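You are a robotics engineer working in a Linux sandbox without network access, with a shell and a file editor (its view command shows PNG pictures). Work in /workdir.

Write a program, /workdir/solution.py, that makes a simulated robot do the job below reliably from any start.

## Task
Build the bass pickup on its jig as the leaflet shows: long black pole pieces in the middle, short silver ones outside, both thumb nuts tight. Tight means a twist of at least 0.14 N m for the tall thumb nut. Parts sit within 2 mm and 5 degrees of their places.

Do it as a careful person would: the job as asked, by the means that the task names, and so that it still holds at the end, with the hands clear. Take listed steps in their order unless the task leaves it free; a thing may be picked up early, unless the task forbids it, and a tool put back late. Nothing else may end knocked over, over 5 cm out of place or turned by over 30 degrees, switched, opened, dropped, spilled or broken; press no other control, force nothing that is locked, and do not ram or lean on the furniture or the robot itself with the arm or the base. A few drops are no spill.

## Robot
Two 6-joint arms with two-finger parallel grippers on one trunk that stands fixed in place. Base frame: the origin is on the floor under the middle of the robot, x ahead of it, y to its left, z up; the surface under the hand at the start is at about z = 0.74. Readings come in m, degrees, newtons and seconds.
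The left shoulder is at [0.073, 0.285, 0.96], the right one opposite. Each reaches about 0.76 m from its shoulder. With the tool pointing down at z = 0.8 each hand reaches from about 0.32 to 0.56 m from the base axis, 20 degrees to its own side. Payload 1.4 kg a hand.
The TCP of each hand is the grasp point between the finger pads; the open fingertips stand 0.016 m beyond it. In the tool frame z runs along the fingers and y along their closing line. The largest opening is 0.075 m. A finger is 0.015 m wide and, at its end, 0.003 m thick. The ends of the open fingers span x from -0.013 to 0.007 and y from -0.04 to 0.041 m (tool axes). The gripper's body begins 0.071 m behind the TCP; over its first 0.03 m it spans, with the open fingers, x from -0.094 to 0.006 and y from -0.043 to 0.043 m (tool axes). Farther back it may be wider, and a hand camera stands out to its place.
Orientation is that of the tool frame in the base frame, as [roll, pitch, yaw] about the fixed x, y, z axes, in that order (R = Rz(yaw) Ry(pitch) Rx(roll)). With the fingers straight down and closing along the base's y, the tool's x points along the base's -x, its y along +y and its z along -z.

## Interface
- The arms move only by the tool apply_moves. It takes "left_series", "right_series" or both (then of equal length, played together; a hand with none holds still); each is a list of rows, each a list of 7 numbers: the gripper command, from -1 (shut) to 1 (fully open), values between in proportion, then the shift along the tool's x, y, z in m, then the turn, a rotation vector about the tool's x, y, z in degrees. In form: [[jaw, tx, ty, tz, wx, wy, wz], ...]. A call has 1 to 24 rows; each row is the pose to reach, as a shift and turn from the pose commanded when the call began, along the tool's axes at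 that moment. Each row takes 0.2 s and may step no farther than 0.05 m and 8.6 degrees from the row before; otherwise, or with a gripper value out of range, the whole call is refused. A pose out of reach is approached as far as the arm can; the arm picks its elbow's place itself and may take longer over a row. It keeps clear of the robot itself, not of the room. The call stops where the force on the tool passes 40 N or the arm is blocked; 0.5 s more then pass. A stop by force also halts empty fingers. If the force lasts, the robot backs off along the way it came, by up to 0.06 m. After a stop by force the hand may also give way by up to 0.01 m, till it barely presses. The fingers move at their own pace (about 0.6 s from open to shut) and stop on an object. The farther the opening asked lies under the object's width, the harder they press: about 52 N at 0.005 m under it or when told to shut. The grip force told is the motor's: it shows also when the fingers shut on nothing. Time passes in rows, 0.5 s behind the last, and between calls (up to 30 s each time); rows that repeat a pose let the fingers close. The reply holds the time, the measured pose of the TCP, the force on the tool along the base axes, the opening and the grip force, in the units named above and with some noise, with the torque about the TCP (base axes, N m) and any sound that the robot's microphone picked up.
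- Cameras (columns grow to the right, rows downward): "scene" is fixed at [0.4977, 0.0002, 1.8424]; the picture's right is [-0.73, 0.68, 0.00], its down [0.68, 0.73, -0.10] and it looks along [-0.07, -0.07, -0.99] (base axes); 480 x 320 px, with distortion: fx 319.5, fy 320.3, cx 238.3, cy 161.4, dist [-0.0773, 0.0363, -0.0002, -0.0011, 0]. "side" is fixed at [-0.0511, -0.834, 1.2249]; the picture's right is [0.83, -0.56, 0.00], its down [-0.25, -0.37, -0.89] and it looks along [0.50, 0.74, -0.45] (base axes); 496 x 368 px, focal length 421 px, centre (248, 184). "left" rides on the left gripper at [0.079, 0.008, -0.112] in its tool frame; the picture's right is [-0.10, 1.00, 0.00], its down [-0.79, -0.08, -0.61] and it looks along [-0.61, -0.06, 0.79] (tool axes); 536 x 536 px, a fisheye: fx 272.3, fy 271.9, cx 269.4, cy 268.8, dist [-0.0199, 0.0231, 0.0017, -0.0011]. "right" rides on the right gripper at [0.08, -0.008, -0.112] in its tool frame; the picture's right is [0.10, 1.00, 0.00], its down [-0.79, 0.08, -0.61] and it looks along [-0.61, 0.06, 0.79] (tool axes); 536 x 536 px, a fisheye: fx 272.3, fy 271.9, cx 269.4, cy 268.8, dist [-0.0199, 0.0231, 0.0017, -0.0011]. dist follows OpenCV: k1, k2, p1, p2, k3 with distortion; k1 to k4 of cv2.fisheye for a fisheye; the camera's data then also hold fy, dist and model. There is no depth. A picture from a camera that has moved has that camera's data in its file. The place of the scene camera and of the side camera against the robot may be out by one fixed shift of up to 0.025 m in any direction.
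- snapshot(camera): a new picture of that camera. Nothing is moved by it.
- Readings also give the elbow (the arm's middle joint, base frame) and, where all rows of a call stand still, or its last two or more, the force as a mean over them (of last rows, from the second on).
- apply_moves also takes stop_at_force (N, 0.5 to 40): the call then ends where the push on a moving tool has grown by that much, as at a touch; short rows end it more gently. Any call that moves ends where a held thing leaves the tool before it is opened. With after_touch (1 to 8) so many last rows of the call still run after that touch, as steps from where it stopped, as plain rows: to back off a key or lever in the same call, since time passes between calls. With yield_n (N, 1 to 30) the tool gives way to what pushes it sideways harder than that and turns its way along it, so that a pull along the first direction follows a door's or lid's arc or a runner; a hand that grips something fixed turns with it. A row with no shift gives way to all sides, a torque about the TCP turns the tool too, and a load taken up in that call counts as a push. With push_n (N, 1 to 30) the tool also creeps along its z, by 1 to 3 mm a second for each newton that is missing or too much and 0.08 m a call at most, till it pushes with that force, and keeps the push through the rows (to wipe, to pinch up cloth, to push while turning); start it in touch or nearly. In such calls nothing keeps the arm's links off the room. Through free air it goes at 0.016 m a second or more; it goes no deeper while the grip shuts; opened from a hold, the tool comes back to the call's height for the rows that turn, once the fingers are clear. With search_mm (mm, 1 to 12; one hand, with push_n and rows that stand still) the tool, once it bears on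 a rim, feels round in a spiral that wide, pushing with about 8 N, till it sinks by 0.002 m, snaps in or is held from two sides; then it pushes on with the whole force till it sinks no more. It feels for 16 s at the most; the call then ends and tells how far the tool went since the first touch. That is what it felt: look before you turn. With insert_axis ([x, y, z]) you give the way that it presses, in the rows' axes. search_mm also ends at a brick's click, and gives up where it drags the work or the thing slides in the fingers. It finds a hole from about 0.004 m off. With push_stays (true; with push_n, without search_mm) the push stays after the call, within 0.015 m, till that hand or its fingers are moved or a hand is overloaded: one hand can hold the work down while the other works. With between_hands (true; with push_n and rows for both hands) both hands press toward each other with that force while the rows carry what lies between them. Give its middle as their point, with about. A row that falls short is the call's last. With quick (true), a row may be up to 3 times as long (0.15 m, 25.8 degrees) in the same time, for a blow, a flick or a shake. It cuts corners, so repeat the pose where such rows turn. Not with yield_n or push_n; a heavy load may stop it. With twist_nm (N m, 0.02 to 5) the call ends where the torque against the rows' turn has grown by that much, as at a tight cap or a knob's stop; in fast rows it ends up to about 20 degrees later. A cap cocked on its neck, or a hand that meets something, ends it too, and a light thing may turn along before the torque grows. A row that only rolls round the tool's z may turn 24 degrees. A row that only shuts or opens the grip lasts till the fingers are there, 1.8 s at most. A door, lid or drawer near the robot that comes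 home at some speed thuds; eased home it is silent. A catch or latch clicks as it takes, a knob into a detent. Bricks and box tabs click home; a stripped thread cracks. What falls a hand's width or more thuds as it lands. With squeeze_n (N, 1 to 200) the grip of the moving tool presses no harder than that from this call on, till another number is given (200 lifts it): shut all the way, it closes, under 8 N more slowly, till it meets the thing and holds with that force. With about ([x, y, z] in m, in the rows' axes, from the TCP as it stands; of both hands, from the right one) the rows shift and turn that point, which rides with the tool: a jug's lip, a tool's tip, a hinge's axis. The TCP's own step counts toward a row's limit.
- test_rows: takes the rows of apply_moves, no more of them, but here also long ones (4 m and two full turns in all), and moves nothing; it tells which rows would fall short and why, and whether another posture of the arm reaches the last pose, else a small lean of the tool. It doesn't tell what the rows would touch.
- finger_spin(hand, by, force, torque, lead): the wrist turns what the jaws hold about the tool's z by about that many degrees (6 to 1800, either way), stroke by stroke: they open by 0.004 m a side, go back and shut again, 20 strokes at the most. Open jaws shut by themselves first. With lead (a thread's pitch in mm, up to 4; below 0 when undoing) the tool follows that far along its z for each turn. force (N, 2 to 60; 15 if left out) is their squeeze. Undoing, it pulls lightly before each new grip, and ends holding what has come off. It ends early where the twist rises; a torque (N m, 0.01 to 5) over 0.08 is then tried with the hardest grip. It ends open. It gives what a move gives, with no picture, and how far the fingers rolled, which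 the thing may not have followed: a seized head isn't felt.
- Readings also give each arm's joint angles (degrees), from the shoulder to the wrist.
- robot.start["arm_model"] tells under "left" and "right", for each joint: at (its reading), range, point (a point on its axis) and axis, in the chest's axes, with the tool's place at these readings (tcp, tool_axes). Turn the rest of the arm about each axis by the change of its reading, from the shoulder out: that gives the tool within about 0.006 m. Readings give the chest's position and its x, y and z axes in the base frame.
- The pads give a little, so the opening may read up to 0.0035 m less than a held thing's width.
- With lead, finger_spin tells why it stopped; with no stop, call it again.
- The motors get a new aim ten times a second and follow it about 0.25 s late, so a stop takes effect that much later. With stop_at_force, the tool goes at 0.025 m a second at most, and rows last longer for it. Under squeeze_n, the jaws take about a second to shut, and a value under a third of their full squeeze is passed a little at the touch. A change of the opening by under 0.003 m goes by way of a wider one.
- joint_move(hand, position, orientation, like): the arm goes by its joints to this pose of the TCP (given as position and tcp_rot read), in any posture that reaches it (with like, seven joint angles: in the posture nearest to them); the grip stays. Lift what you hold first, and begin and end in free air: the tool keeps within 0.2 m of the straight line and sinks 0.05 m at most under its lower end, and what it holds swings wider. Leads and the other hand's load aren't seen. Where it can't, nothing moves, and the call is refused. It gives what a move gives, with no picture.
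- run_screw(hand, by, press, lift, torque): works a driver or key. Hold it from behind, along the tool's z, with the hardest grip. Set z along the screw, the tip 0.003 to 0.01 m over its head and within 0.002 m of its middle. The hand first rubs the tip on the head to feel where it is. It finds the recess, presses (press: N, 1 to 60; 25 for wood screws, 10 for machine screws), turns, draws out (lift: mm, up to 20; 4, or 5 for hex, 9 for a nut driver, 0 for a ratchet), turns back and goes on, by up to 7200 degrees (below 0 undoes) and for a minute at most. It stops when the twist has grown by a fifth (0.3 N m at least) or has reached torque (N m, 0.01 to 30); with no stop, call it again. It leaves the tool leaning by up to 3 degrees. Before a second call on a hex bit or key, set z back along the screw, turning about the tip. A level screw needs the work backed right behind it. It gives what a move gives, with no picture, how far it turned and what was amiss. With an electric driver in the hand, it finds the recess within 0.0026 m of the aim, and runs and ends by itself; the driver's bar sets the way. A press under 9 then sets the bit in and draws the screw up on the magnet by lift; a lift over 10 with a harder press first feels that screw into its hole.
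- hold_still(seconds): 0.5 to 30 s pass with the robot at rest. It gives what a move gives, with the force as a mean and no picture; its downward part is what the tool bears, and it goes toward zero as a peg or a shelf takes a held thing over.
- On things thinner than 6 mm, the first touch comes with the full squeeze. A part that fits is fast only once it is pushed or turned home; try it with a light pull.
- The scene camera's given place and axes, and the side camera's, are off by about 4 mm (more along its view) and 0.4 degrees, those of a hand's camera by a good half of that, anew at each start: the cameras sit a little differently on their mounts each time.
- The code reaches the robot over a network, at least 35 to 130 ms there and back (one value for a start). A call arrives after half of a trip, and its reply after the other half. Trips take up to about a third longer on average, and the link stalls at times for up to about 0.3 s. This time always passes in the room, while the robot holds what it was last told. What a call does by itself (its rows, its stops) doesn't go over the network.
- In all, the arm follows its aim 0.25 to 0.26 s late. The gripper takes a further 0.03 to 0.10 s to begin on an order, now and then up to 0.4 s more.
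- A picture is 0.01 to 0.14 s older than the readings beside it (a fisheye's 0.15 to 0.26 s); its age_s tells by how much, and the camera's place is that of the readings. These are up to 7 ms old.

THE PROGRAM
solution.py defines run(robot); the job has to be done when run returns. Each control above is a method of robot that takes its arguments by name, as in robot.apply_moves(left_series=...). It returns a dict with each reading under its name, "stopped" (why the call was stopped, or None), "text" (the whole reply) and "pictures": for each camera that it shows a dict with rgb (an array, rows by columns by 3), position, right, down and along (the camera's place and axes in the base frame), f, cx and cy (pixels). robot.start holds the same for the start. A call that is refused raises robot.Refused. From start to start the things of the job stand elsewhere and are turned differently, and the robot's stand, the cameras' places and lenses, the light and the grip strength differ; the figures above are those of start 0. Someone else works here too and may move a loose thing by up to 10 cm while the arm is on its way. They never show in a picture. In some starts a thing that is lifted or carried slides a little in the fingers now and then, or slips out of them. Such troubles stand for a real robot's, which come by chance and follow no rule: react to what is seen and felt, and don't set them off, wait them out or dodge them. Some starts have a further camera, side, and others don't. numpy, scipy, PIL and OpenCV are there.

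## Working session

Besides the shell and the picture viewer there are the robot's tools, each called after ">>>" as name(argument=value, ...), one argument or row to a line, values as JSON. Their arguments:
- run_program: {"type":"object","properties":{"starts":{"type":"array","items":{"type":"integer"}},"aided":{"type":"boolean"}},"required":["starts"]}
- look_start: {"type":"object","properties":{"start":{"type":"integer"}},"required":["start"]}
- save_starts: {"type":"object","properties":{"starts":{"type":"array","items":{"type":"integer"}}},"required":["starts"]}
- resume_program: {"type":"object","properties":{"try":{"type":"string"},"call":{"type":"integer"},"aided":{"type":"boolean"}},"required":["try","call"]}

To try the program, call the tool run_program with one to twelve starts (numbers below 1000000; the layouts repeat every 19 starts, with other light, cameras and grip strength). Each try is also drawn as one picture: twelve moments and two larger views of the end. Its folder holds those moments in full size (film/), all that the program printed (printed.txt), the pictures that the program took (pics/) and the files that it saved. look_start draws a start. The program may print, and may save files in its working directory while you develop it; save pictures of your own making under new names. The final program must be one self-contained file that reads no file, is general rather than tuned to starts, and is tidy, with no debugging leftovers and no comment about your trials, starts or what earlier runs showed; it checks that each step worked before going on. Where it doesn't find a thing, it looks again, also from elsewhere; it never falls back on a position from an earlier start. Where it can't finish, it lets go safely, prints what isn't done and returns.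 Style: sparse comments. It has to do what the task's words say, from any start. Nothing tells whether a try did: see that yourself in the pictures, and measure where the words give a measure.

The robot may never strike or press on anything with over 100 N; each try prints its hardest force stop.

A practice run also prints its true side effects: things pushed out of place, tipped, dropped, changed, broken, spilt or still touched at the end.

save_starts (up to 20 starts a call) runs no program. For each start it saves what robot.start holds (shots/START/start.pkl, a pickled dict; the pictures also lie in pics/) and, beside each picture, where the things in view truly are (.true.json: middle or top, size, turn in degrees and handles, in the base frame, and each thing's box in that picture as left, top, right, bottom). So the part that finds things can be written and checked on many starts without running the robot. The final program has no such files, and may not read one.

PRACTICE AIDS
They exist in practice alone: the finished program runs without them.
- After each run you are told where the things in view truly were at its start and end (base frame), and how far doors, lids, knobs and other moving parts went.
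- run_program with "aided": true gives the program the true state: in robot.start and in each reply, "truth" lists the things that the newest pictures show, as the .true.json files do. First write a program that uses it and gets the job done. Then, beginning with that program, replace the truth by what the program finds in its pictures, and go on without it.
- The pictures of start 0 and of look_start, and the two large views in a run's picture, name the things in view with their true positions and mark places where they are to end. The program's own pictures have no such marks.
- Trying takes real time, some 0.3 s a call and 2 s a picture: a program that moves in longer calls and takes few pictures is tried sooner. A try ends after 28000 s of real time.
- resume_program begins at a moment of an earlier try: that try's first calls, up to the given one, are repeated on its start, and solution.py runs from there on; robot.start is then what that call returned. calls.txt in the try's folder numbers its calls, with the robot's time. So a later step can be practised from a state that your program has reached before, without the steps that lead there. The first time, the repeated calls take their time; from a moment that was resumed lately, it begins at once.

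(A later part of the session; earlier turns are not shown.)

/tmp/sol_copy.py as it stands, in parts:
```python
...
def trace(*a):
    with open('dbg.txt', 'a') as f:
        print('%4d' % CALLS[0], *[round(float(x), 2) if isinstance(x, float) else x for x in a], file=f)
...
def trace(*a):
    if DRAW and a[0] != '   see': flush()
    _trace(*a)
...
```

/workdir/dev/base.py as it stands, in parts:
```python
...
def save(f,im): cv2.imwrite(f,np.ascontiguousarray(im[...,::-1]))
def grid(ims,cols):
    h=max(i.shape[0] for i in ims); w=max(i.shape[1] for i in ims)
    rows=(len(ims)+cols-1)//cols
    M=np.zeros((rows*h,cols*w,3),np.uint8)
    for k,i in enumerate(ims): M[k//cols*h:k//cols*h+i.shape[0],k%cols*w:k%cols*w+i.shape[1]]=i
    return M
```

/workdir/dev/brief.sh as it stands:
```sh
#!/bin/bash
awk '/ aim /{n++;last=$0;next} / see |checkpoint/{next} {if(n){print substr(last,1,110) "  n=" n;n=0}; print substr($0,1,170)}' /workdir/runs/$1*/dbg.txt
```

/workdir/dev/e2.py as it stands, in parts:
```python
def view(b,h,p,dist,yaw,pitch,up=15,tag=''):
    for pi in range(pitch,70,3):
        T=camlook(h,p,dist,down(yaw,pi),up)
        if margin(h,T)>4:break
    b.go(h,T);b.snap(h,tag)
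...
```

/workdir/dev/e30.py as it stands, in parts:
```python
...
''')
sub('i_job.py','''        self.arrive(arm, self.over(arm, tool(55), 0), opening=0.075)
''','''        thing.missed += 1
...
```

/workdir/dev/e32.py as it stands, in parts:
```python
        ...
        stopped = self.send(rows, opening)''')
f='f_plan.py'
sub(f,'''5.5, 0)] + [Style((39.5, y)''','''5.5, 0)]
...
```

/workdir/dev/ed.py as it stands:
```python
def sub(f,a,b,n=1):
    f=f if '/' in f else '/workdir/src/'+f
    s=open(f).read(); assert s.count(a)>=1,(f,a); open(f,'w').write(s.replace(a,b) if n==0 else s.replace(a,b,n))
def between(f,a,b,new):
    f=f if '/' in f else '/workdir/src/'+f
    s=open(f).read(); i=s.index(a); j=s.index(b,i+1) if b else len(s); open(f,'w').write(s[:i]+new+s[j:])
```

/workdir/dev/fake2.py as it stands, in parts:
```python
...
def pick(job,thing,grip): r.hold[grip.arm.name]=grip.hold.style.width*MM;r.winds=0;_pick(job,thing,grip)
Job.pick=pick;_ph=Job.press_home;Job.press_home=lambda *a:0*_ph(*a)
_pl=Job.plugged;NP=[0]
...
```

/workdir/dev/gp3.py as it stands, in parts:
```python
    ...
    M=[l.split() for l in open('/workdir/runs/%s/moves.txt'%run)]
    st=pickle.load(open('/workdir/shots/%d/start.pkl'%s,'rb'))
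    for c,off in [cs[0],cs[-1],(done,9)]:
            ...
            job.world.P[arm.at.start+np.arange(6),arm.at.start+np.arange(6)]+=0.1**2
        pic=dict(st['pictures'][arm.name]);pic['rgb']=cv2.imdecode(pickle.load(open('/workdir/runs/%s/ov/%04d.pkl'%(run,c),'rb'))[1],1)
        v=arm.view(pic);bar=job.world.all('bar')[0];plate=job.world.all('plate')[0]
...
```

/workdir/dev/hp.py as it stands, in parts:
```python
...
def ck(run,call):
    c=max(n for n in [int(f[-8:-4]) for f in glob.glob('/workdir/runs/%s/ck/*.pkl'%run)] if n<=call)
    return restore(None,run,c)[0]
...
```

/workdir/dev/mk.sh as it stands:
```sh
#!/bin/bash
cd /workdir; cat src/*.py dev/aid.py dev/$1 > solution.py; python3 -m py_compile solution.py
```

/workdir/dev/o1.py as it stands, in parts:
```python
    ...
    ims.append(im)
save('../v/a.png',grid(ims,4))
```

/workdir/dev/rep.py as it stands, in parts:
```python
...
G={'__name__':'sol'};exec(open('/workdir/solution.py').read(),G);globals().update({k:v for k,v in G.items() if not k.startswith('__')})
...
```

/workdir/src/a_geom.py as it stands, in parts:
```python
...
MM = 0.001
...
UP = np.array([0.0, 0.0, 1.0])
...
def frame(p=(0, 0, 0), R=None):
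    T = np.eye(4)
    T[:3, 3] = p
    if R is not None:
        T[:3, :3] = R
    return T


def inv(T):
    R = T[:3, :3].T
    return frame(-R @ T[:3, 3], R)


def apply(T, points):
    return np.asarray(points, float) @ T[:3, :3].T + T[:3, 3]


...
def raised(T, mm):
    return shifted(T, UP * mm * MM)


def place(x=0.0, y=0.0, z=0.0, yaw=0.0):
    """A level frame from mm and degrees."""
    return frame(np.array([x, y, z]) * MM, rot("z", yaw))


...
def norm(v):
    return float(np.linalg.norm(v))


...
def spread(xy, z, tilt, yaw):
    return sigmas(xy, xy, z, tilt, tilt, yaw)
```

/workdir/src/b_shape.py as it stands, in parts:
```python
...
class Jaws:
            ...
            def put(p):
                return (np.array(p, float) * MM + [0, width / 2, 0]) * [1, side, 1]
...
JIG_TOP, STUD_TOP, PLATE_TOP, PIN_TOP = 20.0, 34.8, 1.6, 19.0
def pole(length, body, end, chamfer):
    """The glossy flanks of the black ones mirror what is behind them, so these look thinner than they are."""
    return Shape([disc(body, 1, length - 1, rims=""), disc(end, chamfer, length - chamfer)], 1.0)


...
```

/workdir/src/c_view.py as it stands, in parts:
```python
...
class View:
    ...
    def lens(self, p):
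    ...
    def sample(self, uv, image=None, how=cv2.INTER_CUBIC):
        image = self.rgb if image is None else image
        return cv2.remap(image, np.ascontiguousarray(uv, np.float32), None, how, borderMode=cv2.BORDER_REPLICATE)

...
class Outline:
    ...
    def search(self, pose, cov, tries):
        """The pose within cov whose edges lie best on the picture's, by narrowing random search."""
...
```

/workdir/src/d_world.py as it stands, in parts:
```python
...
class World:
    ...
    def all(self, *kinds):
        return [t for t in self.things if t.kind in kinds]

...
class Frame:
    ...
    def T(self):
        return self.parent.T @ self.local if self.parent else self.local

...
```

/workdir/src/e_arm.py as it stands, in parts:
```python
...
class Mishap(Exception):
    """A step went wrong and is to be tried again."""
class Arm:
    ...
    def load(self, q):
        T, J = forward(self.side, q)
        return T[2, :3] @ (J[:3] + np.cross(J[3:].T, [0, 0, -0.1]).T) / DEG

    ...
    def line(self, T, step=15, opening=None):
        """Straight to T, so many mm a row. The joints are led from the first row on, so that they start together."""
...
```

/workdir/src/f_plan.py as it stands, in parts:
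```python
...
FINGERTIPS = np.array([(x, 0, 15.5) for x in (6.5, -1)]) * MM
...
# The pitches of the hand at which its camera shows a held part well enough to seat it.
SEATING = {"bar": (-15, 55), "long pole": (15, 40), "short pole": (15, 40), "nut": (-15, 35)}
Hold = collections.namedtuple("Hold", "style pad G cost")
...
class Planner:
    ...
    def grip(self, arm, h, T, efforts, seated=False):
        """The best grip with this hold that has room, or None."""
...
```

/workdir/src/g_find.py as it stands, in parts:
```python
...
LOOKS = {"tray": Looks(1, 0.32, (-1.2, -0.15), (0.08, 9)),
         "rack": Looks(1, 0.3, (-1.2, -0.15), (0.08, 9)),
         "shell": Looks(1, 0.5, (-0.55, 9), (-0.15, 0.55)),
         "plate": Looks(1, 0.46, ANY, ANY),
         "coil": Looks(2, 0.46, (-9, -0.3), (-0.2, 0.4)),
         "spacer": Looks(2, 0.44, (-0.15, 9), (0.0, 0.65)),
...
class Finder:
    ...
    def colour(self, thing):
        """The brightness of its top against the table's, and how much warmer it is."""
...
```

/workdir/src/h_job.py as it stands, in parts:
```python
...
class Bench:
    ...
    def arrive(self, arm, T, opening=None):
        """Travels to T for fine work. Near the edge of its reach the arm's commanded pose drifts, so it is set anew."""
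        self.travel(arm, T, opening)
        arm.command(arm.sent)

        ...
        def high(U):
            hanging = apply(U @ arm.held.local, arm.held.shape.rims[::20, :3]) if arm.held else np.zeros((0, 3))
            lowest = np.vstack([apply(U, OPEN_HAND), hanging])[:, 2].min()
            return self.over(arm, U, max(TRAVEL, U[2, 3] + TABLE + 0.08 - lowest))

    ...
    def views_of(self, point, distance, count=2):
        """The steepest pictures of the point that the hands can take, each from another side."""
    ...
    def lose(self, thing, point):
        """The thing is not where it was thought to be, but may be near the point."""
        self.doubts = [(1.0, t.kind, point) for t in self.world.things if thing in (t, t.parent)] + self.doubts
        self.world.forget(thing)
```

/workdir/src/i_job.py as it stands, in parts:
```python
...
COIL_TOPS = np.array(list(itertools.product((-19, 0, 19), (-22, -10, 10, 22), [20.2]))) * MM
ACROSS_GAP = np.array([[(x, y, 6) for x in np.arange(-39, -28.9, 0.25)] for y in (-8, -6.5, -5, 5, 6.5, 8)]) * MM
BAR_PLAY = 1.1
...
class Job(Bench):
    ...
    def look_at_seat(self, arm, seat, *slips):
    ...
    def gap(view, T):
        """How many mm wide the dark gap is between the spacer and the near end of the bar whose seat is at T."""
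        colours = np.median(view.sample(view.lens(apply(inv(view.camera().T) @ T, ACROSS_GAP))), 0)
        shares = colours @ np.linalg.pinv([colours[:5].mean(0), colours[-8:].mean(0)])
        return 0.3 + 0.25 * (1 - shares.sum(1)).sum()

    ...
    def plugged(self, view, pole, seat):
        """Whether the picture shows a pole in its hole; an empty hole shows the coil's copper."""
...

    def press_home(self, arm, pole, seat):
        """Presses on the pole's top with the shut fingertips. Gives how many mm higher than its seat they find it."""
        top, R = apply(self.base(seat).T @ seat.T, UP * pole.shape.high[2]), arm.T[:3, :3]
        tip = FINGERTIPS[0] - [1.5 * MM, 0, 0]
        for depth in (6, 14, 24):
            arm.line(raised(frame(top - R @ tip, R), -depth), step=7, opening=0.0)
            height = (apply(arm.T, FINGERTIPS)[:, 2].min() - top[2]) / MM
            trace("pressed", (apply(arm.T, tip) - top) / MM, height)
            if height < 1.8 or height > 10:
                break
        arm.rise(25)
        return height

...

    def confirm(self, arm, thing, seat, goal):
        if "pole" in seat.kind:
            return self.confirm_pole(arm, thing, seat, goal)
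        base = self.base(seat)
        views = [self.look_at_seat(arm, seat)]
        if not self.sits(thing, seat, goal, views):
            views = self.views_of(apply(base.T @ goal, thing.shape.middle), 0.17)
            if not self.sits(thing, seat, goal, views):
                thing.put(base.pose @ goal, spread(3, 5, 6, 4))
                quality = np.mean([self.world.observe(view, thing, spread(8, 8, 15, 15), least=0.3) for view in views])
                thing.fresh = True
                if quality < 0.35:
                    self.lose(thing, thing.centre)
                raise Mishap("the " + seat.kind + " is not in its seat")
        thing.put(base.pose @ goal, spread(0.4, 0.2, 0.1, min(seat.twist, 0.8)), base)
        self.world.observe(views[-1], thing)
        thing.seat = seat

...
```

```bash
cd /workdir; for f in runs/032_start*/dbg.txt; do awk -v f=$f '/ way /{w=$0} /down /{d=$0} /pressed/{ if($NF<-1.0||p){print substr(f,6,12), substr(w,1,130); print "    " d; print "    " $0}; p=($NF<-3)}' $f; done; echo; grep -h pressed runs/032_start*/dbg.txt | tr -d '[]' | awk '{x+=$3;y+=$4;xx+=$3*$3;yy+=$4*$4;n++} END{print n,x/n,y/n,sqrt(xx/n),sqrt(yy/n)}'; sed -n 1,256p src/g_find.py
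```

```text
032_start217  306 way long pole(502,-248,4.8,125,1.4) <right w10@0 p35 y180 o24 c0.7> <right w10@0 p35 y-60 o24 c1.3> False
     330 down [-1.46 -1.07  4.28  0.36  4.01 -0.3 ]
     335 pressed [ 8.2   3.16 -2.47] -3.37
032_start217  306 way long pole(502,-248,4.8,125,1.4) <right w10@0 p35 y180 o24 c0.7> <right w10@0 p35 y-60 o24 c1.3> False
     330 down [-1.46 -1.07  4.28  0.36  4.01 -0.3 ]
     339 pressed [5.18 1.15 2.42] 1.5
032_start217  340 way long pole(536,-298,4.6,125,0.3) <right w10@0 p30 y-90 o24 c0.5> <right w10@0 p30 y-60 o24 c1.0> False
     385 down [ 0.87 -0.38  6.3  -0.15 -0.52  0.01]
     390 pressed [ 8.47  2.89 -1.08] -2.01
032_start217  391 way long pole(547,-254,4.5,125,0.7) <right w10@0 p35 y-75 o24 c0.7> <right w10@0 p35 y-75 o14 c2.0> False
     415 down [-2.2  -0.66  4.52  0.31  5.23 -0.12]
     420 pressed [ 6.75  4.06 -2.26] -3.16
032_start217  391 way long pole(547,-254,4.5,125,0.7) <right w10@0 p35 y-75 o24 c0.7> <right w10@0 p35 y-75 o14 c2.0> False
     415 down [-2.2  -0.66  4.52  0.31  5.23 -0.12]
     424 pressed [4.2  3.25 2.02] 1.1
032_start220  356 way long pole(361,-140,5.6,85,1.4) <right w10@0 p25 y45 o24 c0.3> <right w10@0 p25 y-60 o24 c0.6> False
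     383 down [-0.75 -0.18  8.38 -0.03  0.05  0.17]
     388 pressed [ 6.6   5.81 -3.35] -4.15
032_start220  356 way long pole(361,-140,5.6,85,1.4) <right w10@0 p25 y45 o24 c0.3> <right w10@0 p25 y-60 o24 c0.6> False
     383 down [-0.75 -0.18  8.38 -0.03  0.05  0.17]
     392 pressed [4.59 3.41 0.17] -0.64
032_start222  504 way long pole(427,-159,5.0,118,0.6) <left w10@0 p35 y-165 o24 c1.6> <left w10@0 p35 y-135 o24 c0.9> False
     533 down [-1.77 -0.61  3.26  0.02  5.04 -0.03]
     538 pressed [10.12 -3.65 -3.82] -4.73
032_start222  504 way long pole(427,-159,5.0,118,0.6) <left w10@0 p35 y-165 o24 c1.6> <left w10@0 p35 y-135 o24 c0.9> False
     533 down [-1.77 -0.61  3.26  0.02  5.04 -0.03]
     542 pressed [ 6.31 -3.14 -0.45] -1.4

120 1.02133 -0.2455 2.67129 1.8663


# ---------------------------------------------------------------- finding things

BENCH = (0.17, 0.80, -0.62, 0.68)
BEHIND = (0.62, 0.90, -0.5, 0.5)
GRID = (np.mgrid[:90, :90][::-1].reshape(2, -1).T + 0.5) / 90
SLID = spread(4, 0.2, 0.2, 5)
TIPPED = spread(4, 7, 9, 5)
LEANING = ("plate", "bar", "coil", "shell")
SLIM = ("spacer", "bar", "coil", "long pole", "short pole")

# How many there are, the least quality of a find, and bounds on its brightness and warmth against the table's.
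Looks = collections.namedtuple("Looks", "count least bright warm")
ANY = (-9, 9)
LOOKS = {"tray": Looks(1, 0.32, (-1.2, -0.15), (0.08, 9)),
         "rack": Looks(1, 0.3, (-1.2, -0.15), (0.08, 9)),
         "shell": Looks(1, 0.5, (-0.55, 9), (-0.15, 0.55)),
         "plate": Looks(1, 0.46, ANY, ANY),
         "coil": Looks(2, 0.46, (-9, -0.3), (-0.2, 0.4)),
         "spacer": Looks(2, 0.44, (-0.15, 9), (0.0, 0.65)),
         "nut": Looks(2, 0.45, ANY, (0.15, 9)),
         "bar": Looks(1, 0.45, (-0.8, -0.1), (-0.15, 0.1)),
         "long pole": Looks(4, 0.47, (-9, -0.4), (-9, 0.25)),
         "short pole": Looks(4, 0.33, (-0.4, 9), (-9, 0.2))}
HOLDERS = {"spacer": "tray", "long pole": "rack", "short pole": "rack"}


def level_cov(T, xy, z, tilt, yaw):
    """A spread along the room's axes, for a frame that may lie on its side."""
    A = np.kron(np.eye(2), T[:3, :3].T)
    return A @ spread(xy, z, tilt, yaw) @ A.T


def around(point, radius):
    return point[0] - radius, point[0] + radius, point[1] - radius, point[1] + radius


def clear_part(view):
    """A mask of the picture without the hand."""
    rows, cols = view.rgb.shape[:2]
    uv = GRID * (cols, rows)
    jaws, T = view.screens[0]
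    hidden = jaws.blocks(apply(inv(T), view.rays(uv) * 0.3), inv(T)[:3, 3], 2 * MM)
    mask = (view.within(uv, 8) & ~hidden).reshape(90, 90).astype(np.float32)
    return cv2.resize(cv2.erode(mask, np.ones((2, 2))), (cols, rows))


def clearness(view, shape, T):
    """How well the picture shows a shape at T."""
    seen = inv(view.camera().T) @ T
    eye = inv(seen)[:3, 3]
    share = len(Outline(view, shape, seen, view.screens).p) / max(1, len(shape.edges(eye)[0]))
    steep = (view.camera().T[2, 3] - T[2, 3]) / norm(eye)
    return (share > (0.2 if shape.radius > 0.2 else 0.45)) * share * steep * (0.25 / max(norm(eye), 0.2)) ** 2


class Finder:
    """Looks for things in a set of pictures."""

    def __init__(self, world, views):
        self.world, self.views, self.doubts = world, views, []
        self.masks = [clear_part(view) for view in views]
        for thing in world.things:
            self.explain(thing)

    def explain(self, thing):
        """The edges of a known thing count for no other."""
        for view, mask in zip(self.views, self.masks):
            T = inv(view.camera().T) @ thing.T
            if thing.kind == "leaflet":
                rays = apply(inv(T), view.rays(GRID * mask.shape[::-1]) * 0.8)
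                clear = ~thing.shape.blocks(rays, inv(T)[:3, 3], 6 * MM)
                mask *= cv2.resize(clear.reshape(90, 90).astype(np.float32), mask.shape[::-1]) ** 2
            for u, v in view.lens(apply(T, Outline(view, thing.shape, T).p)):
                cv2.circle(mask, (int(u + 0.5), int(v + 0.5)), 2, 0, -1)

    def weights(self, shape, T):
        return np.array([clearness(view, shape, T) for view in self.views])

    def settle(self, kind, pose, cov):
        """Adds a thing near the pose and fits it to the best pictures. Gives it and its mean quality."""
        thing = self.world.add(kind, pose, cov)
        weights = self.weights(thing.shape, thing.T)
        order = [k for k in np.argsort(-weights)[:4] if weights[k] > max(0.05, 0.15 * weights.max())]
        quality = [self.world.observe(self.views[k], thing) for k in order]
        return thing, np.dot(quality, weights[order]) / (weights[order].sum() + 0.05)

    def rate(self, kind, pose, cov):
        with self.world.supposing():
            thing, quality = self.settle(kind, pose, cov)
            rating = quality * self.plausible(thing, pose.T) * 0.8 ** sum(
                kind == k and norm(thing.centre - p) < 0.008 and abs(thing.T[:3, 2] @ axis) > 0.7
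                for k, p, axis in self.world.refuted)
            if not pose.H.any():
                rating *= min(1.0, 1.4 - 1.2 * self.borrowed(thing))
            T = thing.T
        if rating > 0.2 and not pose.H.any() and self.beyond_ends(kind, T) > 1.15 * quality:
            rating = 0.0
        return rating, kind, pose, cov

    def plausible(self, thing, sought):
        taken = any(overlap(thing, other) for other in self.world.things if other is not thing)
        sunk = apply(thing.T, thing.shape.rims[:, :3])[:, 2].min() < TABLE - 0.005
        on_rim = thing.kind in LEANING and thing.centre[0] < BENCH[0] + 0.07 and thing.T[2, 3] > TABLE + 0.004
        return not (taken or sunk or on_rim) and abs(tilt_of(thing.T) - tilt_of(sought)) < 32 and self.coloured(thing)

    def beyond_ends(self, kind, T):
        """How well a slim part fits beyond its two ends, as it does on the table's rim."""
        length = SHAPES[kind].high[2] * T[:3, 2] if kind in ROUND else SHAPES[kind].high[0] * 2 * T[:3, 0]
        total = 0.0
        for sign in (1, -1) if kind in SLIM and abs(unit(length)[2]) < 0.5 else ():
            with self.world.supposing():
                total += self.settle(kind, known(shifted(T, sign * length)), level_cov(T, 1, 0.2, 0.2, 2))[1]
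        return total

    def borrowed(self, thing):
        """The share of its edges that lie on those of known things."""
        weights, shares = self.weights(thing.shape, thing.T), []
        order = np.argsort(-weights)[:3]
        for k in order:
            view, T = self.views[k], inv(self.views[k].camera().T) @ thing.T
            uv = view.lens(apply(T, Outline(view, thing.shape, T, view.screens).p))
            shares.append((view.sample(uv[None], self.masks[k], cv2.INTER_LINEAR) < 0.3).mean() if len(uv) else 0.0)
        return np.dot(shares, weights[order]) / (weights[order].sum() + 1e-6)

    def coloured(self, thing):
        return all(low < value < high for value, (low, high) in zip(self.colour(thing), LOOKS[thing.kind][2:]))

    def colour(self, thing):
        """The brightness of its top against the table's, and how much warmer it is."""
        slab = max(thing.shape.slabs, key=lambda s: s.half.prod() * (s.z1 + 0.01))
        xy = slab.at + slab.half * np.array(list(itertools.product((-0.5, -0.2, 0.2, 0.5), repeat=2)))
        points = apply(thing.T, np.c_[xy, np.full(len(xy), slab.z1)]) if tilt_of(thing.T) < 45 else apply(
            thing.T, np.c_[xy / 2, np.linspace(0.2, 0.8, len(xy)) * slab.z1])
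        a = np.linspace(0, 2 * np.pi, 40)
        circle, foot = np.c_[np.cos(a), np.sin(a), 0 * a], np.r_[thing.centre[:2], TABLE]
        ring = np.vstack([foot + (thing.shape.radius + r) * circle for r in (0.02, 0.05, 0.09)])
        found, weights = [], self.weights(thing.shape, thing.T)
        for k in np.argsort(-weights)[:3]:
            view = self.views[k]
            inside, outside = (view.lens(apply(inv(view.camera().T), p))[None] for p in (points, ring))
            own = np.median(view.sample(inside)[0], 0)
            table = view.sample(outside)[0][view.sample(outside, self.masks[k])[0] > 0.5]
            if weights[k] > 0.05 and len(table) > 9:
                greyest = np.argsort(np.ptp(table, axis=1) / (table.mean(1) + 1) - table.mean(1) / 500)
                ratio = np.log((own.clip(0) + 8) / (np.median(table[greyest[:len(table) // 2]], 0) + 8))
                found.append((ratio.mean(), ratio[0] - ratio[2]))
        return np.median(found, 0) if found else np.zeros(2)

    def accept(self, options, margin=0.0):
        """Takes the best option, if it is good enough. One in a holder may owe edges to that, and so counts less."""
        options = [option for option in options if option[0] > LOOKS[option[1]].least + margin]
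        if options:
            _, kind, *best = max(options, key=lambda option: option[0] * (0.85 if option[2].H.any() else 1))
            thing, _ = self.settle(kind, *best)
            self.explain(thing)
            for holder in self.world.all(HOLDERS.get(kind)):
                if holder.shape.slabs[0].distance(apply(inv(holder.T), thing.centre)[:2], holes=False) < 0:
                    thing.put(thing.pose, 0.0, holder)
            trace("  found", thing, max(o[0] for o in options), *self.colour(thing))
            return thing

    def accept_best(self, kind, options):
        least = LOOKS[kind].least
        while self.missing(kind) and self.accept(options):
            options = [self.rate(*option[1:]) if option[0] > least else option
                       for option in options if self.missing(kind)]
        self.doubts += [(quality, kind, pose.T[:3, 3]) for quality, _, pose, _ in options if quality > 0.2]

    def missing(self, kind):
        return LOOKS[kind].count - len(self.world.all(kind))

    def options(self, kind, box, lift=0):
        """Rated places in the box for things that rest on the table, or about so many mm over it."""
        box, options = common(box, BENCH), []
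        for template in TEMPLATES[kind] if box else ():
            for _, T in template.spots(self.views, self.masks, box, self.missing(kind) + (2 if lift else 3), lift=lift):
                free = level_cov(T, 3, 1, 2, 4) if kind in ROUND else level_cov(T, 5, 5, 12, 5)
                options.append(self.rate(kind, known(T), free if lift else level_cov(T, 3, 0.2, 0.2, 3)))
                if kind in LEANING and options[-1][0] < 0.6 and not lift:
                    leaning = self.rate(kind, known(raised(T, 7)), spread(6, 7, 12, 5))
                    options[-1] = leaning if leaning[0] > options[-1][0] + 0.06 else options[-1]
                if sum(option[0] > LOOKS[kind].least + 0.15 for option in options) >= self.missing(kind):
                    return options
        return options

    def ledges(self, box):
        """Where in the box, and how many mm over the table, a part may have come to rest on something."""
        found = []
        for thing in self.world.all("tray", "rack", "jig", "bar", "coil", "shell"):
            corners = apply(thing.T, thing.shape.rims[:, :3])
            low, high = corners.min(0), corners.max(0)
            lift = (thing.T[2, 3] - TABLE + thing.shape.slabs[0].z1) / MM
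            found.append((common(box, (low[0], high[0], low[1], high[1])), lift))
        return [ledge for ledge in found if ledge[0]]

    def brighter(self, T, inside, outside):
        """How surely the points inside are whiter than those outside."""
        total = count = 0
        for view, mask in zip(self.views, self.masks):
            uv = view.lens(apply(inv(view.camera().T) @ T, np.stack([inside, outside])))
            weight = (view.sample(uv, mask, cv2.INTER_LINEAR) * view.within(uv)).prod(0)
            white = np.log(view.sample(uv, how=cv2.INTER_LINEAR).min(-1) + 8)
            total, count = total + np.tanh((white[0] - white[1]) / 0.15) @ weight, count + weight.sum()
        return total / (count + 10)

    def search_leaflet(self):
        """Its foot gives a line, and its white margins the place along that."""
        ends = [np.array([(end * x, y, 0) for y in range(-130, 131, 10)]) * MM for end in (1, -1) for x in (205, 216)]
        options = []
        for _, T in TEMPLATES["leaflet"][0].spots(self.views, self.masks, BEHIND, 3):
            with self.world.supposing():
                T = self.settle("leaflet", known(T), level_cov(T, 20, 1, 1, 3))[0].T
            options += [T @ place(x) for x in range(-200, 201, 5)]
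        T = max(options, key=lambda T: self.brighter(T, *ends[:2]) + self.brighter(T, *ends[2:]))
        self.explain(self.world.add("leaflet", known(T), spread(3, 3, 1, 1)))

    def in_holders(self, kind, margin):
        """Takes the parts that clearly are in their holder. Gives the less clear ones."""
        places = {"rack": [(place(*hole, 5), spread(0.5, 0.2, 1, 0.1)) for hole in RACK_HOLES],
                  "tray": [(place(x, 63.6, 14), spread(1.5, 0.3, 0.5, 2)) for x in (32.5, -32.5)]}
        unclear = []
        for holder in self.world.all(HOLDERS.get(kind)):
            for T, cov in places[holder.kind]:
                kinds = [k for k in HOLDERS if HOLDERS[k] == holder.kind and self.missing(k)]
                options = [self.rate(k, holder.pose @ T, cov) for k in kinds]
                if options and not self.accept(options, margin):
                    unclear.append(max(options, key=lambda option: option[0]))
        return [option for option in unclear if option[1] == kind]

    def search(self, box=BENCH, closely=False):
        for kind in LOOKS:
            options = self.in_holders(kind, 0.15 * closely) if self.missing(kind) else []
            for area, lift in [(box, 0)] + self.ledges(box) * (closely and kind not in ("tray", "rack")):
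                if self.missing(kind):
                    options += self.options(kind, area, lift)
            self.accept_best(kind, options)
        for kind in LEANING:
            if self.missing(kind):
                self.accept_best(kind, self.options(kind, box, 12))


def common(a, b):
    """What two boxes have in common, or None."""
    box = max(a[0], b[0]), min(a[1], b[1]), max(a[2], b[2]), min(a[3], b[3])
    return box if box[0] < box[1] and box[2] < box[3] else None


def overlap(a, b):
    """Whether the first thing lies where the second is."""
    high = a.shape.high
    p = apply(inv(b.T) @ a.T, np.array([(x, 0, z) for x in (-0.6, 0, 0.6) for z in (0.3, 0.7)]) * high)
    holes = b.kind == "rack"
    inside = [(s.distance(p[:, :2], holes) < 0) & (p[:, 2] > s.z0) & (p[:, 2] < s.z1) for s in b.shape.slabs]
    return np.any(inside, 0).mean() > 0.4
```

```bash
cd /workdir; python3 - <<'E'
import glob,re,numpy as np
R=[]
for f in glob.glob('runs/02[4-8]_start*/dbg.txt')+glob.glob('runs/032_start*/dbg.txt'):
    L=open(f).read().split('\n')
    for i,l in enumerate(L):
        m=re.search(r'found long pole\((.*?)\) (\S+) (\S+) (\S+)',l)
        if not m: continue
        p=np.array(m[1].split(','),float);res='?'
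        for j in range(i,len(L)):
            w=re.search(r'way long pole\((.*?)\)',L[j])
            if w and np.linalg.norm(np.array(w[1].split(','),float)[:2]-p[:2])<8:
                nx=[x for x in L[j+1:] if ' width ' in x or 'MISHAP' in x][:1]
                res='ok' if nx and ' width ' in nx[0] and float(nx[0].split()[-1])>5 else 'BAD '+(nx[0][12:40] if nx else '');break
        R.append((float(m[3]),float(m[4]),float(m[2]),p[2],p[4],res,f[5:17]))
print(len(R))
for r in sorted(R):
    if r[0]>-0.8 or r[1]>0.05 or r[5]!='ok' or r[2]<0.56: print('%.2f %.2f q%.2f z%.0f t%.0f %s %s'%r)
E
grep -B12 -A8 "MISHAP a pose is out" runs/032_start224/dbg.txt | cut -c1-260
```

```text
153
-2.19 0.22 q0.67 z5 t90 ? 024_start113
-1.83 -0.01 q0.53 z0 t0 BAD the long pole has moved 027_start122
-1.36 0.15 q0.72 z5 t1 ok 032_start213
-1.33 0.08 q0.82 z-0 t0 ok 032_start217
-1.31 0.06 q0.68 z5 t1 ok 027_start130
-1.30 0.06 q0.64 z5 t0 ok 024_start107
-1.27 0.19 q0.52 z5 t90 ? 024_start113
-1.26 0.06 q0.66 z5 t1 ok 024_start108
-1.18 0.11 q0.72 z5 t0 ok 027_start117
-1.08 0.17 q0.50 z5 t90 ? 024_start113
-1.03 -0.07 q0.52 z10 t3 ok 027_start132
-0.93 -0.07 q0.55 z5 t1 ok 024_start97/
-0.79 -0.05 q0.57 z5 t1 ok 032_start224
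-0.79 -0.08 q0.61 z5 t1 ok 032_start212
-0.79 0.00 q0.63 z5 t0 ok 024_start108
-0.79 -0.01 q0.66 z5 t1 ok 027_start119
-0.79 -0.11 q0.82 z0 t0 ok 027_start119
-0.78 -0.09 q0.63 z5 t1 ok 024_start101
-0.77 -0.08 q0.70 z5 t0 ok 024_start95/
-0.75 -0.07 q0.66 z5 t0 ok 024_start95/
-0.75 -0.09 q0.67 z5 t2 ok 027_start121
-0.74 -0.00 q0.66 z5 t0 ok 027_start128
-0.74 -0.05 q0.58 z5 t0 ok 027_start129
-0.73 -0.01 q0.65 z5 t1 ok 027_start127
-0.73 -0.07 q0.59 z5 t0 ok 032_start224
-0.72 -0.03 q0.59 z5 t0 ok 024_start112
-0.70 -0.06 q0.64 z5 t0 ok 032_start214
-0.70 -0.07 q0.58 z5 t0 ok 024_start110
-0.70 -0.06 q0.65 z5 t1 ok 032_start216
-0.69 -0.08 q0.60 z5 t0 ok 027_start121
-0.69 -0.04 q0.71 z5 t1 ok 024_start106
-0.68 -0.08 q0.57 z5 t0 ok 027_start129
-0.68 -0.10 q0.59 z5 t3 ok 032_start224
-0.65 -0.07 q0.64 z5 t0 ok 024_start106
-0.65 -0.03 q0.63 z5 t0 ok 027_start127
-0.64 0.21 q0.50 z5 t90 BAD stopped in row 18 (right han 024_start103
-0.64 -0.02 q0.65 z5 t1 ok 027_start132
-0.63 -0.07 q0.61 z5 t0 ok 024_start113
-0.62 -0.05 q0.62 z5 t0 ok 032_start215
-0.62 0.18 q0.53 z13 t3 BAD .0 032_start218
-0.62 -0.05 q0.66 z5 t1 ok 032_start220
-0.62 -0.05 q0.63 z5 t0 ok 024_start101
-0.62 -0.04 q0.63 z5 t1 ok 024_start113
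-0.61 0.19 q0.49 z13 t2 BAD there is no long pole where  032_start218
-0.61 -0.02 q0.67 z5 t1 ok 024_start95/
-0.60 -0.10 q0.62 z5 t0 ok 027_start129
-0.59 -0.05 q0.67 z5 t1 ok 027_start123
-0.58 -0.00 q0.73 z6 t1 ok 032_start215
-0.58 0.24 q0.53 z13 t6 BAD there is no long pole where  032_start218
-0.54 -0.02 q0.62 z5 t0 ok 024_start112
-0.54 -0.11 q0.62 z5 t1 ok 024_start110
-0.54 -0.09 q0.66 z5 t1 ok 032_start224
-0.53 0.13 q0.48 z5 t4 BAD there is no long pole where  032_start218
-0.52 -0.09 q0.66 z5 t1 ok 027_start129
-0.51 -0.02 q0.71 z5 t1 ok 024_start101
-0.51 0.18 q0.53 z5 t2 BAD there is no long pole where  032_start218
-0.50 0.16 q0.51 z6 t4 BAD there is no long pole where  032_start218
-0.49 -0.11 q0.61 z5 t1 ok 024_start110
-0.45 -0.06 q0.70 z6 t0 ok 032_start215
 527    see 522 r jig:0.70(2.1,0.4) shortpole:0.43(1.4,0.2)
 528    see 527 r rack:0.85(1.7,0.2) shortpole:0.38(12.3,0.2)
 528 way short pole(392,-170,4.7,179,90.0) <right w10@0 p-40 y0 o24 c1.7> <right w10@0 p-40 y150 o24 c1.8> (array([0.36, 0.03]), np.float64(0.0))
 533    see 531 r rack:0.78(2.9,0.8) shortpole*:0.52(2.7,0.8)
 536    see 533 r rack:0.75(1.4,0.2) shortpole:0.55(2.7,0.1)
 539    see 536 r rack:0.69(1.1,0.2) shortpole:0.44(3.1,0.1)
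 539    see 539 r rack:0.68(0.5,0.1) shortpole:0.55(4.7,0.0)
 539 grasp [-0.41  0.47  0.03  0.08 -0.25  0.1 ]
 540 width 8.0
 546    see 542 r shortpole:0.61(3.1,0.1)
 547    see 546 r jig:0.73(2.8,0.3) shortpole**:0.74(12.3,12.3)
 547   ! apply_moves None ["right hand out of reach, approached as far as the arm can: row 7 (row 7: the arm would meet the robot's body; short by 0.003 m and 3.0 degrees)"]
 548 MISHAP a pose is out of reach
 563    see 552 r jig:0.49(1.1,0.1) shortpole**:0.77(12.1,25.6)
 563    see 563 r jig:0.64(1.7,0.2) rack*:0.75(2.5,0.4) shortpole*:0.46(19.0,1.3)
 563 way short pole(336,38,4.5,-61,90.1) <left w10@0 p90 y180 o24 c0.1> <left w10@0 p90 y0 o24 c0.0> (array([0.33, 0.06]), np.float64(59.99999999999999))
 570    see 568 l jig:0.76(0.9,0.1) rack:0.74(0.5,0.0) shortpole:0.19(7.9,0.2)
 572    see 570 l jig:0.77(1.0,0.1) rack:0.83(0.3,0.1) shortpole:0.40(1.9,0.1)
 575    see 572 l jig:0.74(0.3,0.1) rack:0.85(0.2,0.1) shortpole:0.34(0.3,0.0)
 575    see 575 l jig:0.78(0.4,0.1) rack:0.79(0.3,0.1) shortpole:0.27(1.1,0.1)
 575 grasp [ 0.22  0.17  0.22  0.2   0.15 -0.49]
```

```bash
cd /workdir; awk '$1>=243 && $1<=251 {printf "%d %s q", $1, $NF; for(i=4;i<=9;i++) printf " %.0f",$i; printf " change"; for(i=28;i<=33;i++) printf " %.2f",$i; printf " moved"; for(i=22;i<=27;i++) printf " %.2f",$i; print ""}' runs/032_start220/moves.txt; grep -E "surveyed" runs/032_start220/dbg.txt | cut -c1-600; cd dev; ./brief.sh 032_start222 | awk '$1>=300 && $1<=545' | cut -c1-140 | head -90
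```

```text
244 go q 12 29 108 43 58 -87 change -0.20 4.76 1.77 -6.47 -0.29 -0.20 moved -0.03 4.57 2.20 -6.39 -0.01 -0.08
246 nudge q 12 34 110 37 58 -87 change -0.15 0.00 0.00 -0.71 0.00 0.00 moved -0.17 0.01 0.02 -0.52 0.02 0.07
247 go q 12 34 110 36 58 -87 change 0.01 2.60 0.29 -2.79 -0.26 -0.18 moved -0.10 2.72 0.07 -2.67 -0.00 -0.09
251 go q 12 37 110 33 58 -87 change -0.09 -4.30 -1.39 5.65 0.07 0.10 moved -0.17 -4.07 -1.77 5.74 0.04 -0.04
  35 surveyed [jig(499,21,-1.0,90,0.1), leaflet(762,-103,131.8,-83,68.6), tray(657,218,-0.1,94,0.1), rack(377,-156,0.3,85,0.1), shell(602,-233,0.3,105,0.1), plate(530,458,0.0,114,0.2), coil(397,168,0.3,78,0.0), coil(571,66,-0.0,68,0.2), spacer(592,247,14.1,94,0.4), spacer(596,181,14.0,94,0.3), nut(443,-270,-0.2,0,0.1), bar(649,-82,-0.2,91,0.1), long pole(392,-172,5.3,85,0.2), short pole(358,-169,5.2,85,0.4), short pole(395,-142,5.1,85,0.4), long pole(361,-140,5.3,85,1.4), short pole(389,-202,5.1,85,0.3), long pole(356,-199,5.3,85,0.1), short pole(364,-110,5.1,85,0.5), long pole(419,5,0.0,-0,0.
 303 aim [ 1.38 -0.3   3.92 -0.24 -0.23  2.45] [-0.2   0.38  0.24  0.17 -0.21 -0.27]  n=3
 305 tap [-0.7  -0.11 -4.96 -0.07  0.42  2.46] True
 306 lowered [ 0.96 -0.36  3.87  0.26 -0.25  0.11]
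 307 down [-8.78 -0.53  3.55  0.48 25.99  0.17]
 309 MISHAP the long pole has swung in the fingers
 319 way long pole(399,75,0.0,105,0.1) <left w10@0 p20 y135 o24 c0.2> <left w10@0 p20 y-120 o24 c0.6> False
 339 grasp [ 0.78 -0.37  0.14 -0.07 -0.2   0.02]
 340 width 8.0
 353 aim [ 1.1   0.16  3.47  1.21 -1.72  1.13] [ 0.28 -0.24  0.43 -1.    1.46 -0.13]  n=4
 357 tap [ 0.14  0.05 -1.31  1.2  -0.65  1.1 ] False
 361 aim [ 1.34 -0.41  3.58  1.02 -1.7   1.6 ] [-0.06  0.7   0.38 -0.85  1.42 -0.18]  n=2
 365 tap [-0.3  -0.41 -0.28  1.02 -1.1   1.65] False
 369 aim [ 2.6   0.41  6.02  1.4  -1.92  0.84] [-0.72 -0.66 -0.63 -1.15  1.35 -0.09]  n=2
 373 tap [ 0.25  0.36 -0.3   1.43 -1.23  0.79] False
 377 aim [ 4.27 -0.09  7.2   1.26 -2.05  1.35] [-0.85  0.19 -1.12 -1.03  1.34 -0.15]  n=2
 381 tap [ 1.46 -0.21 -0.27  1.21 -1.16  1.36] False
 389 aim [-0.07  0.23  4.69  1.26 -1.04  1.07] [ 0.98 -0.35 -0.08 -1.04  0.55 -0.12]  n=4
 393 tap [-1.74  0.17 -0.4   1.26 -0.4   1.04] False
 397 aim [ 0.54  0.94  3.32  1.55 -0.81  0.29] [ 1.13  0.46  0.49 -1.28  0.47 -0.03]  n=2
 401 tap [-0.69  0.94 -0.24  1.52 -0.41  0.28] False
 405 aim [ 2.25 -1.25  8.01  0.68 -1.45  2.83] [ 1.01  0.13 -1.46 -0.54  0.57 -0.32]  n=2
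 409 tap [-0.64 -1.37 -0.27  0.67 -0.29  2.87] False
 415 aim [ 1.46 -0.16  3.19  1.11 -0.6   1.61] [-0.47  0.28  0.54 -0.92  0.25 -0.18]  n=3
 419 tap [-0.05 -0.21 -0.33  1.12 -0.1   1.59] False
 423 aim [ 4.39  1.28  7.14  1.59 -0.84 -0.07] [-0.91  0.08 -1.1  -1.31  0.01  0.01]  n=2
 427 tap [ 1.79  1.17 -0.6   1.63  0.16 -0.09] False
 435 aim [-0.34 -1.65  4.87  0.71  0.28  2.83] [ 1.37  0.62 -0.16 -0.58 -0.95 -0.31]  n=4
 439 tap [-1.78 -1.78 -0.14  0.68  1.08  2.86] False
 443 aim [ 3.96 -1.08  7.58  0.88 -0.52  2.13] [ 0.08 -0.31 -1.28 -0.72 -0.4  -0.24]  n=2
 447 tap [ 1.22 -1.1  -0.38  0.85  0.42  2.05] False
 455 aim [ 0.32  1.24  3.35  1.65  0.48 -1.08] [-0.64  0.13  0.48 -1.37 -0.97  0.12]  n=4
 459 tap [-0.24  1.21 -0.52  1.65  0.71 -1.08] False
 460 MISHAP the long pole does not go into its seat
 469 way long pole(400,74,-0.0,-120,0.0) <left w10@0 p20 y150 o24 c0.2> <left w10@0 p20 y-90 o24 c0.7> False
 482 grasp [ 1.23  0.57  0.19 -0.06 -0.08  0.15]
 483 width 8.3
 492 aim [ 0.5  -0.34  3.57  0.19 -0.52  4.17] [ 1.07 -0.54  0.39 -0.33  0.17 -0.46]  n=2
 495 tap [-1.12  0.93 -6.93  0.67  0.06  4.21] True
 496 lowered [-0.44 -0.27  4.37  0.39 -0.29 -0.07]
 497 down [-0.19 -0.42  4.81  0.37 -0.43 -0.1 ]
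 500 plugged [-1.25 -1.38 -1.54] 1.14
 501 pressed [ 0.18 -2.81  3.08] 2.54
 502 pressed [ 0.16 -2.78  2.79] 2.26
 503 pressed [ 0.1  -2.66  1.65] 1.11
 504 DONE 7 long pole 637 2446
 504 way long pole(427,-159,5.0,118,0.6) <left w10@0 p35 y-165 o24 c1.6> <left w10@0 p35 y-135 o24 c0.9> False
 519 grasp [ 0.01 -2.61 -0.02  0.57  0.24 -0.27]
 520 width 8.0
 529 aim [ 1.14  0.25  4.24  1.35  0.07 -2.21] [ 0.41  0.53  0.11 -0.97 -0.57  0.25]  n=2
 531 tap [-1.59 -0.46 -4.85  0.94  1.03 -2.22] True
 532 lowered [ 0.29 -0.67  3.48  0.13  0.13 -0.13]
 533 down [-1.77 -0.61  3.26  0.02  5.04 -0.03]
 536 plugged [-1.3  -1.52 -1.72] 1.19
 537 pressed [ 4.57 -1.4   2.84] 1.95
 538 pressed [10.12 -3.65 -3.82] -4.73
 541 plugged [-1.58 -1.72 -1.88] 1.11
 542 pressed [ 6.31 -3.14 -0.45] -1.4
 543 DONE 8 long pole 681 2698
 543 way long pole(455,-213,5.0,118,0.9) <right w10@0 p35 y165 o24 c0.7> <right w10@0 p35 y-15 o24 c1.5> False
```

```bash
cd /workdir/dev; cp -r ../src ../src_032; cat > e_tmp.py <<'E'
from ed import *
between('i_job.py','    def press_home','    def confirm(self','''    def press_home(self, arm, pole, seat, lead):
        """Presses on the pole with the shut fingertips. Gives how many mm too high they find it, and how they skid."""
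        top, R = apply(self.base(seat).T @ seat.T, UP * pole.shape.high[2]), arm.T[:3, :3]
        tip = FINGERTIPS[0] - [1.5 * MM, 0, 0]
        for depth in (6, 14, 24):
            arm.line(raised(frame(top + lead - R @ tip, R), -depth), step=7, opening=0.0)
            height = (apply(arm.T, FINGERTIPS)[:, 2].min() - top[2]) / MM
            skid = (apply(arm.T, tip) - top) * [1, 1, 0]
            trace("pressed", (apply(arm.T, tip) - top) / MM, height)
            if not 1.8 < height < 10 or norm(skid) > 4 * MM:
                break
        arm.line(raised(frame(top - R @ tip, R), 26))
        return height, skid

    def confirm_pole(self, arm, pole, seat, goal):
        base, above, lead = self.base(seat), arm.T, np.zeros(3)
        pole.put(base.pose @ goal, spread(0.4, 0.2, 0.1, 1), base)
        for attempt in range(3):
            if not self.plugged(self.look_at_seat(arm, seat), pole, seat):
                if not all(self.plugged(view, pole, seat) for view in self.views_of(pole.centre, 0.17)):
                    break
                self.arrive(arm, above, opening=0.03)
                self.look_at_seat(arm, seat)
            height, skid = self.press_home(arm, pole, seat, lead)
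            if abs(height) < 3:
                pole.seat = seat
                return
            if attempt == 2 and 3 < height < 10:
                pole.put(base.pose @ raised(goal, height), spread(0.4, 1, 1, 1))
                raise Mishap("the " + seat.kind + " sticks in its hole")
            lead = lead - 0.5 * skid
            arm.grip(0.03)
        self.lose(pole, pole.centre)
        raise Mishap("the " + seat.kind + " is not in its seat")

''')
sub('g_find.py','''        return all(low < value < high for value, (low, high) in zip(self.colour(thing), LOOKS[thing.kind][2:]))
''','''        """An empty hole in the rack is nearly as dark as a long pole, but browner."""
        bright, warm = self.colour(thing)
        if thing.kind == "long pole" and bright + 3 * warm > -0.3:
            return False
        return all(low < value < high for value, (low, high) in zip((bright, warm), LOOKS[thing.kind][2:]))
''')
sub('f_plan.py','"bar": (-15, 55)','"bar": (-15, 45)')
E
python3 e_tmp.py; ./mk.sh x4.py
cat > bd.py <<'E'
from hp import *
for s,t in ((212,'0/-1'),(213,'0/0'),(214,'-1/0'),(215,'1/0'),(216,'0/0'),(217,'0/-1'),(218,'1/1'),(219,'2/0'),(220,'1/0'),(221,'-1/-1'),(222,'-1/0'),(224,'1/0')):
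    run='032_start%d'%s;L=open('/workdir/runs/%s/dbg.txt'%run).read().split('\n')
    off=[float(l.split()[-1]) for l in L if ' centre ' in l][-1];job=ck(run,[int(l.split()[0]) for l in L if 'DONE 3 ' in l][0])
    d=job.world.all('bar')[0].T[1,0];print(s,'dir',round(d),'measured y',round(off*d,2),'true bar/plate',t)
E
python3 bd.py; grep -h " way bar" ../runs/032_start222/dbg.txt | cut -c1-200
sed -i 's/Job.press_home=lambda \*a:0\*_ph(\*a)/NPH=[0]\ndef ph(*a):\n    NPH[0]+=1;return -5*(NPH[0]%3==1),_ph(*a)[1]\nJob.press_home=ph/' fake.py fake2.py; (python3 fake.py 13 2>&1 | tail -3; grep " way bar\|rake" /tmp/fake_start13/dbg.txt | cut -c1-200) & (python3 fake2.py 8 2>&1 | tail -3); wait
```

```text
212 dir -1 measured y 0.14 true bar/plate 0/-1
213 dir 1 measured y 0.3 true bar/plate 0/0
214 dir 1 measured y 0.33 true bar/plate -1/0
215 dir -1 measured y 0.28 true bar/plate 1/0
216 dir -1 measured y -0.2 true bar/plate 0/0
217 dir -1 measured y -0.27 true bar/plate 0/-1
218 dir 1 measured y 0.32 true bar/plate 1/1
219 dir -1 measured y 0.31 true bar/plate 2/0
220 dir -1 measured y -0.18 true bar/plate 1/0
221 dir -1 measured y -0.2 true bar/plate -1/-1
222 dir -1 measured y 0.03 true bar/plate -1/0
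224 dir -1 measured y 0.37 true bar/plate 1/0
 120 way bar(616,-18,-0.2,171,0.1) <right w21@22 p40 y0 o35 c2.1> <right w21@22 p40 y180 o35 c1.0> (array([0.39, 0.03]), np.float64(29.999999999999996))
 140 way bar(552,44,13.9,167,24.6) <left w21@0 p55 y180 o35 c1.1> <left w21@0 p55 y180 o35 c2.5> False
the pickup is built and both nuts are tight
13 time 1410 calls 740 pics 279
 146 way bar(616,-19,-0.8,171,1.2) <right w21@22 p40 y0 o35 c2.1> <right w21@22 p40 y180 o35 c1.0> (array([0.39, 0.  ]), np.float64(29.999999999999996))
 172 way bar(385,1,0.0,-150,0.0) <left w21@0 p-10 y0 o35 c0.2> <left w21@0 p-10 y0 o35 c0.9> False
giving up: no bar is to be found
not done: bar, coil, coil, long pole, long pole, long pole, long pole, short pole, short pole, short pole, short pole, shell, nut, nut
8 time 358 calls 152 pics 104
```

>>> save_starts(
  starts=[212,213,214,215,216,217,218,219,220,221,222,224],
)

```text
shots/212: start.pkl, pics/000_scene.true.json, pics/000_right.true.json, pics/000_left.true.json, pics/000_side.true.json
shots/213: start.pkl, pics/000_scene.true.json, pics/000_right.true.json, pics/000_left.true.json, pics/000_side.true.json
shots/214: start.pkl, pics/000_scene.true.json, pics/000_right.true.json, pics/000_left.true.json, pics/000_side.true.json
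shots/215: start.pkl, pics/000_scene.true.json, pics/000_right.true.json, pics/000_left.true.json, pics/000_side.true.json
shots/216: start.pkl, pics/000_scene.true.json, pics/000_right.true.json, pics/000_left.true.json, pics/000_side.true.json
shots/217: start.pkl, pics/000_scene.true.json, pics/000_right.true.json, pics/000_left.true.json, pics/000_side.true.json
shots/218: start.pkl, pics/000_scene.true.json, pics/000_right.true.json, pics/000_left.true.json, pics/000_side.true.json
shots/219: start.pkl, pics/000_scene.true.json, pics/000_right.true.json, pics/000_left.true.json, pics/000_side.true.json
shots/220: start.pkl, pics/000_scene.true.json, pics/000_right.true.json, pics/000_left.true.json, pics/000_side.true.json
shots/221: start.pkl, pics/000_scene.true.json, pics/000_right.true.json, pics/000_left.true.json, pics/000_side.true.json
shots/222: start.pkl, pics/000_scene.true.json, pics/000_right.true.json, pics/000_left.true.json, pics/000_side.true.json
shots/224: start.pkl, pics/000_scene.true.json, pics/000_right.true.json, pics/000_left.true.json, pics/000_side.true.json
```

```bash
cd /workdir/dev; python3 -c "
import pickle,json
print([k for k,T in pickle.load(open('lay/8.pkl','rb'))].count('bar'))
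d=json.load(open('../shots/219/pics/000_scene.true.json'));d=d if isinstance(d,list) else d.get('things',d)
print({t['name']:t.get('size') for t in d})"
cat > bg.py <<'E'
from hp import *
G['trace']=lambda *a:None
ims=[]
for s in (212,213,214,215,216,217,218,219,220,221,222,224):
    run='032_start%d'%s;L=open('/workdir/runs/%s/dbg.txt'%run).read().split('\n');st=pickle.load(open('/workdir/shots/%d/start.pkl'%s,'rb'));print(s,end=': ')
    for k in (3,4,5):
        i=[i for i,l in enumerate(L) if 'DONE %d '%k in l][0];c=int(L[i].split()[0]);name=L[i-1].split()[3]
        job=ck(run,c);arm=[a for a in job.arms if a.name[0]==name][0]
        pic=dict(st['pictures'][arm.name]);pic['rgb']=cv2.imdecode(pickle.load(open('/workdir/runs/%s/ov/%04d.pkl'%(run,c),'rb'))[1],1)
        v=arm.view(pic);plate=job.world.all('plate')[0];T=plate.T@place(z=PLATE_TOP)
        if (inv(T)@v.camera().T)[0,3]>0: T=T@place(yaw=180)
        G['ACROSS_GAP']=np.array([[(x,y,6) for x in np.arange(-39,-28.9,.25)] for y in (-2,-1,0,1,2)])*MM
        print('%5.2f'%((job.gap(v,T)-BAR_PLAY)*T[1,0]),end=' ')
        P=np.array([[(x,y,6) for x in np.arange(-44,-24,.125)] for y in np.arange(-10,10,.125)])*MM
        im=v.sample(v.lens(apply(inv(v.camera().T)@T,P))).clip(0,255);im=(255*(im/im.max())**.6).astype(np.uint8);cv2.putText(im,'%d:%d %+d'%(s,k,round(T[1,0])),(2,12),0,.45,(0,255,0));ims.append(im)
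    print()
save('../v/a.png',grid(ims,9))
E
python3 bg.py
```

```text
0
{'pickup base plate': [0.137, 0.059, 0.019], 'ferrite bar': [0.069, 0.021, 0.006], 'maple spacer': [0.008, 0.048, 0.006], 'pickup coil': [0.09, 0.021, 0.013], 'short pole piece': [0.01, 0.01, 0.025], 'long pole piece': [0.01, 0.01, 0.028], 'pickup shell': [0.137, 0.059, 0.022], 'tall thumb nut': [0.02, 0.02, 0.029]}
212:  0.08  1.04 -0.33 
213:  0.31 -0.49 -0.32 
214:  0.68  0.10  0.34 
215:  0.15  0.36 -0.22 
216: -0.41  0.46 -1.18 
217:  0.11  1.52 -0.05 
218:  0.31  0.19 -0.08 
219:  0.40  0.22  0.67 
220: -0.57 -0.40 -0.79 
221: -0.41 -0.02 -0.46 
222: -1.22 -0.32 -1.32 
224:  0.04  0.16  0.20 
```

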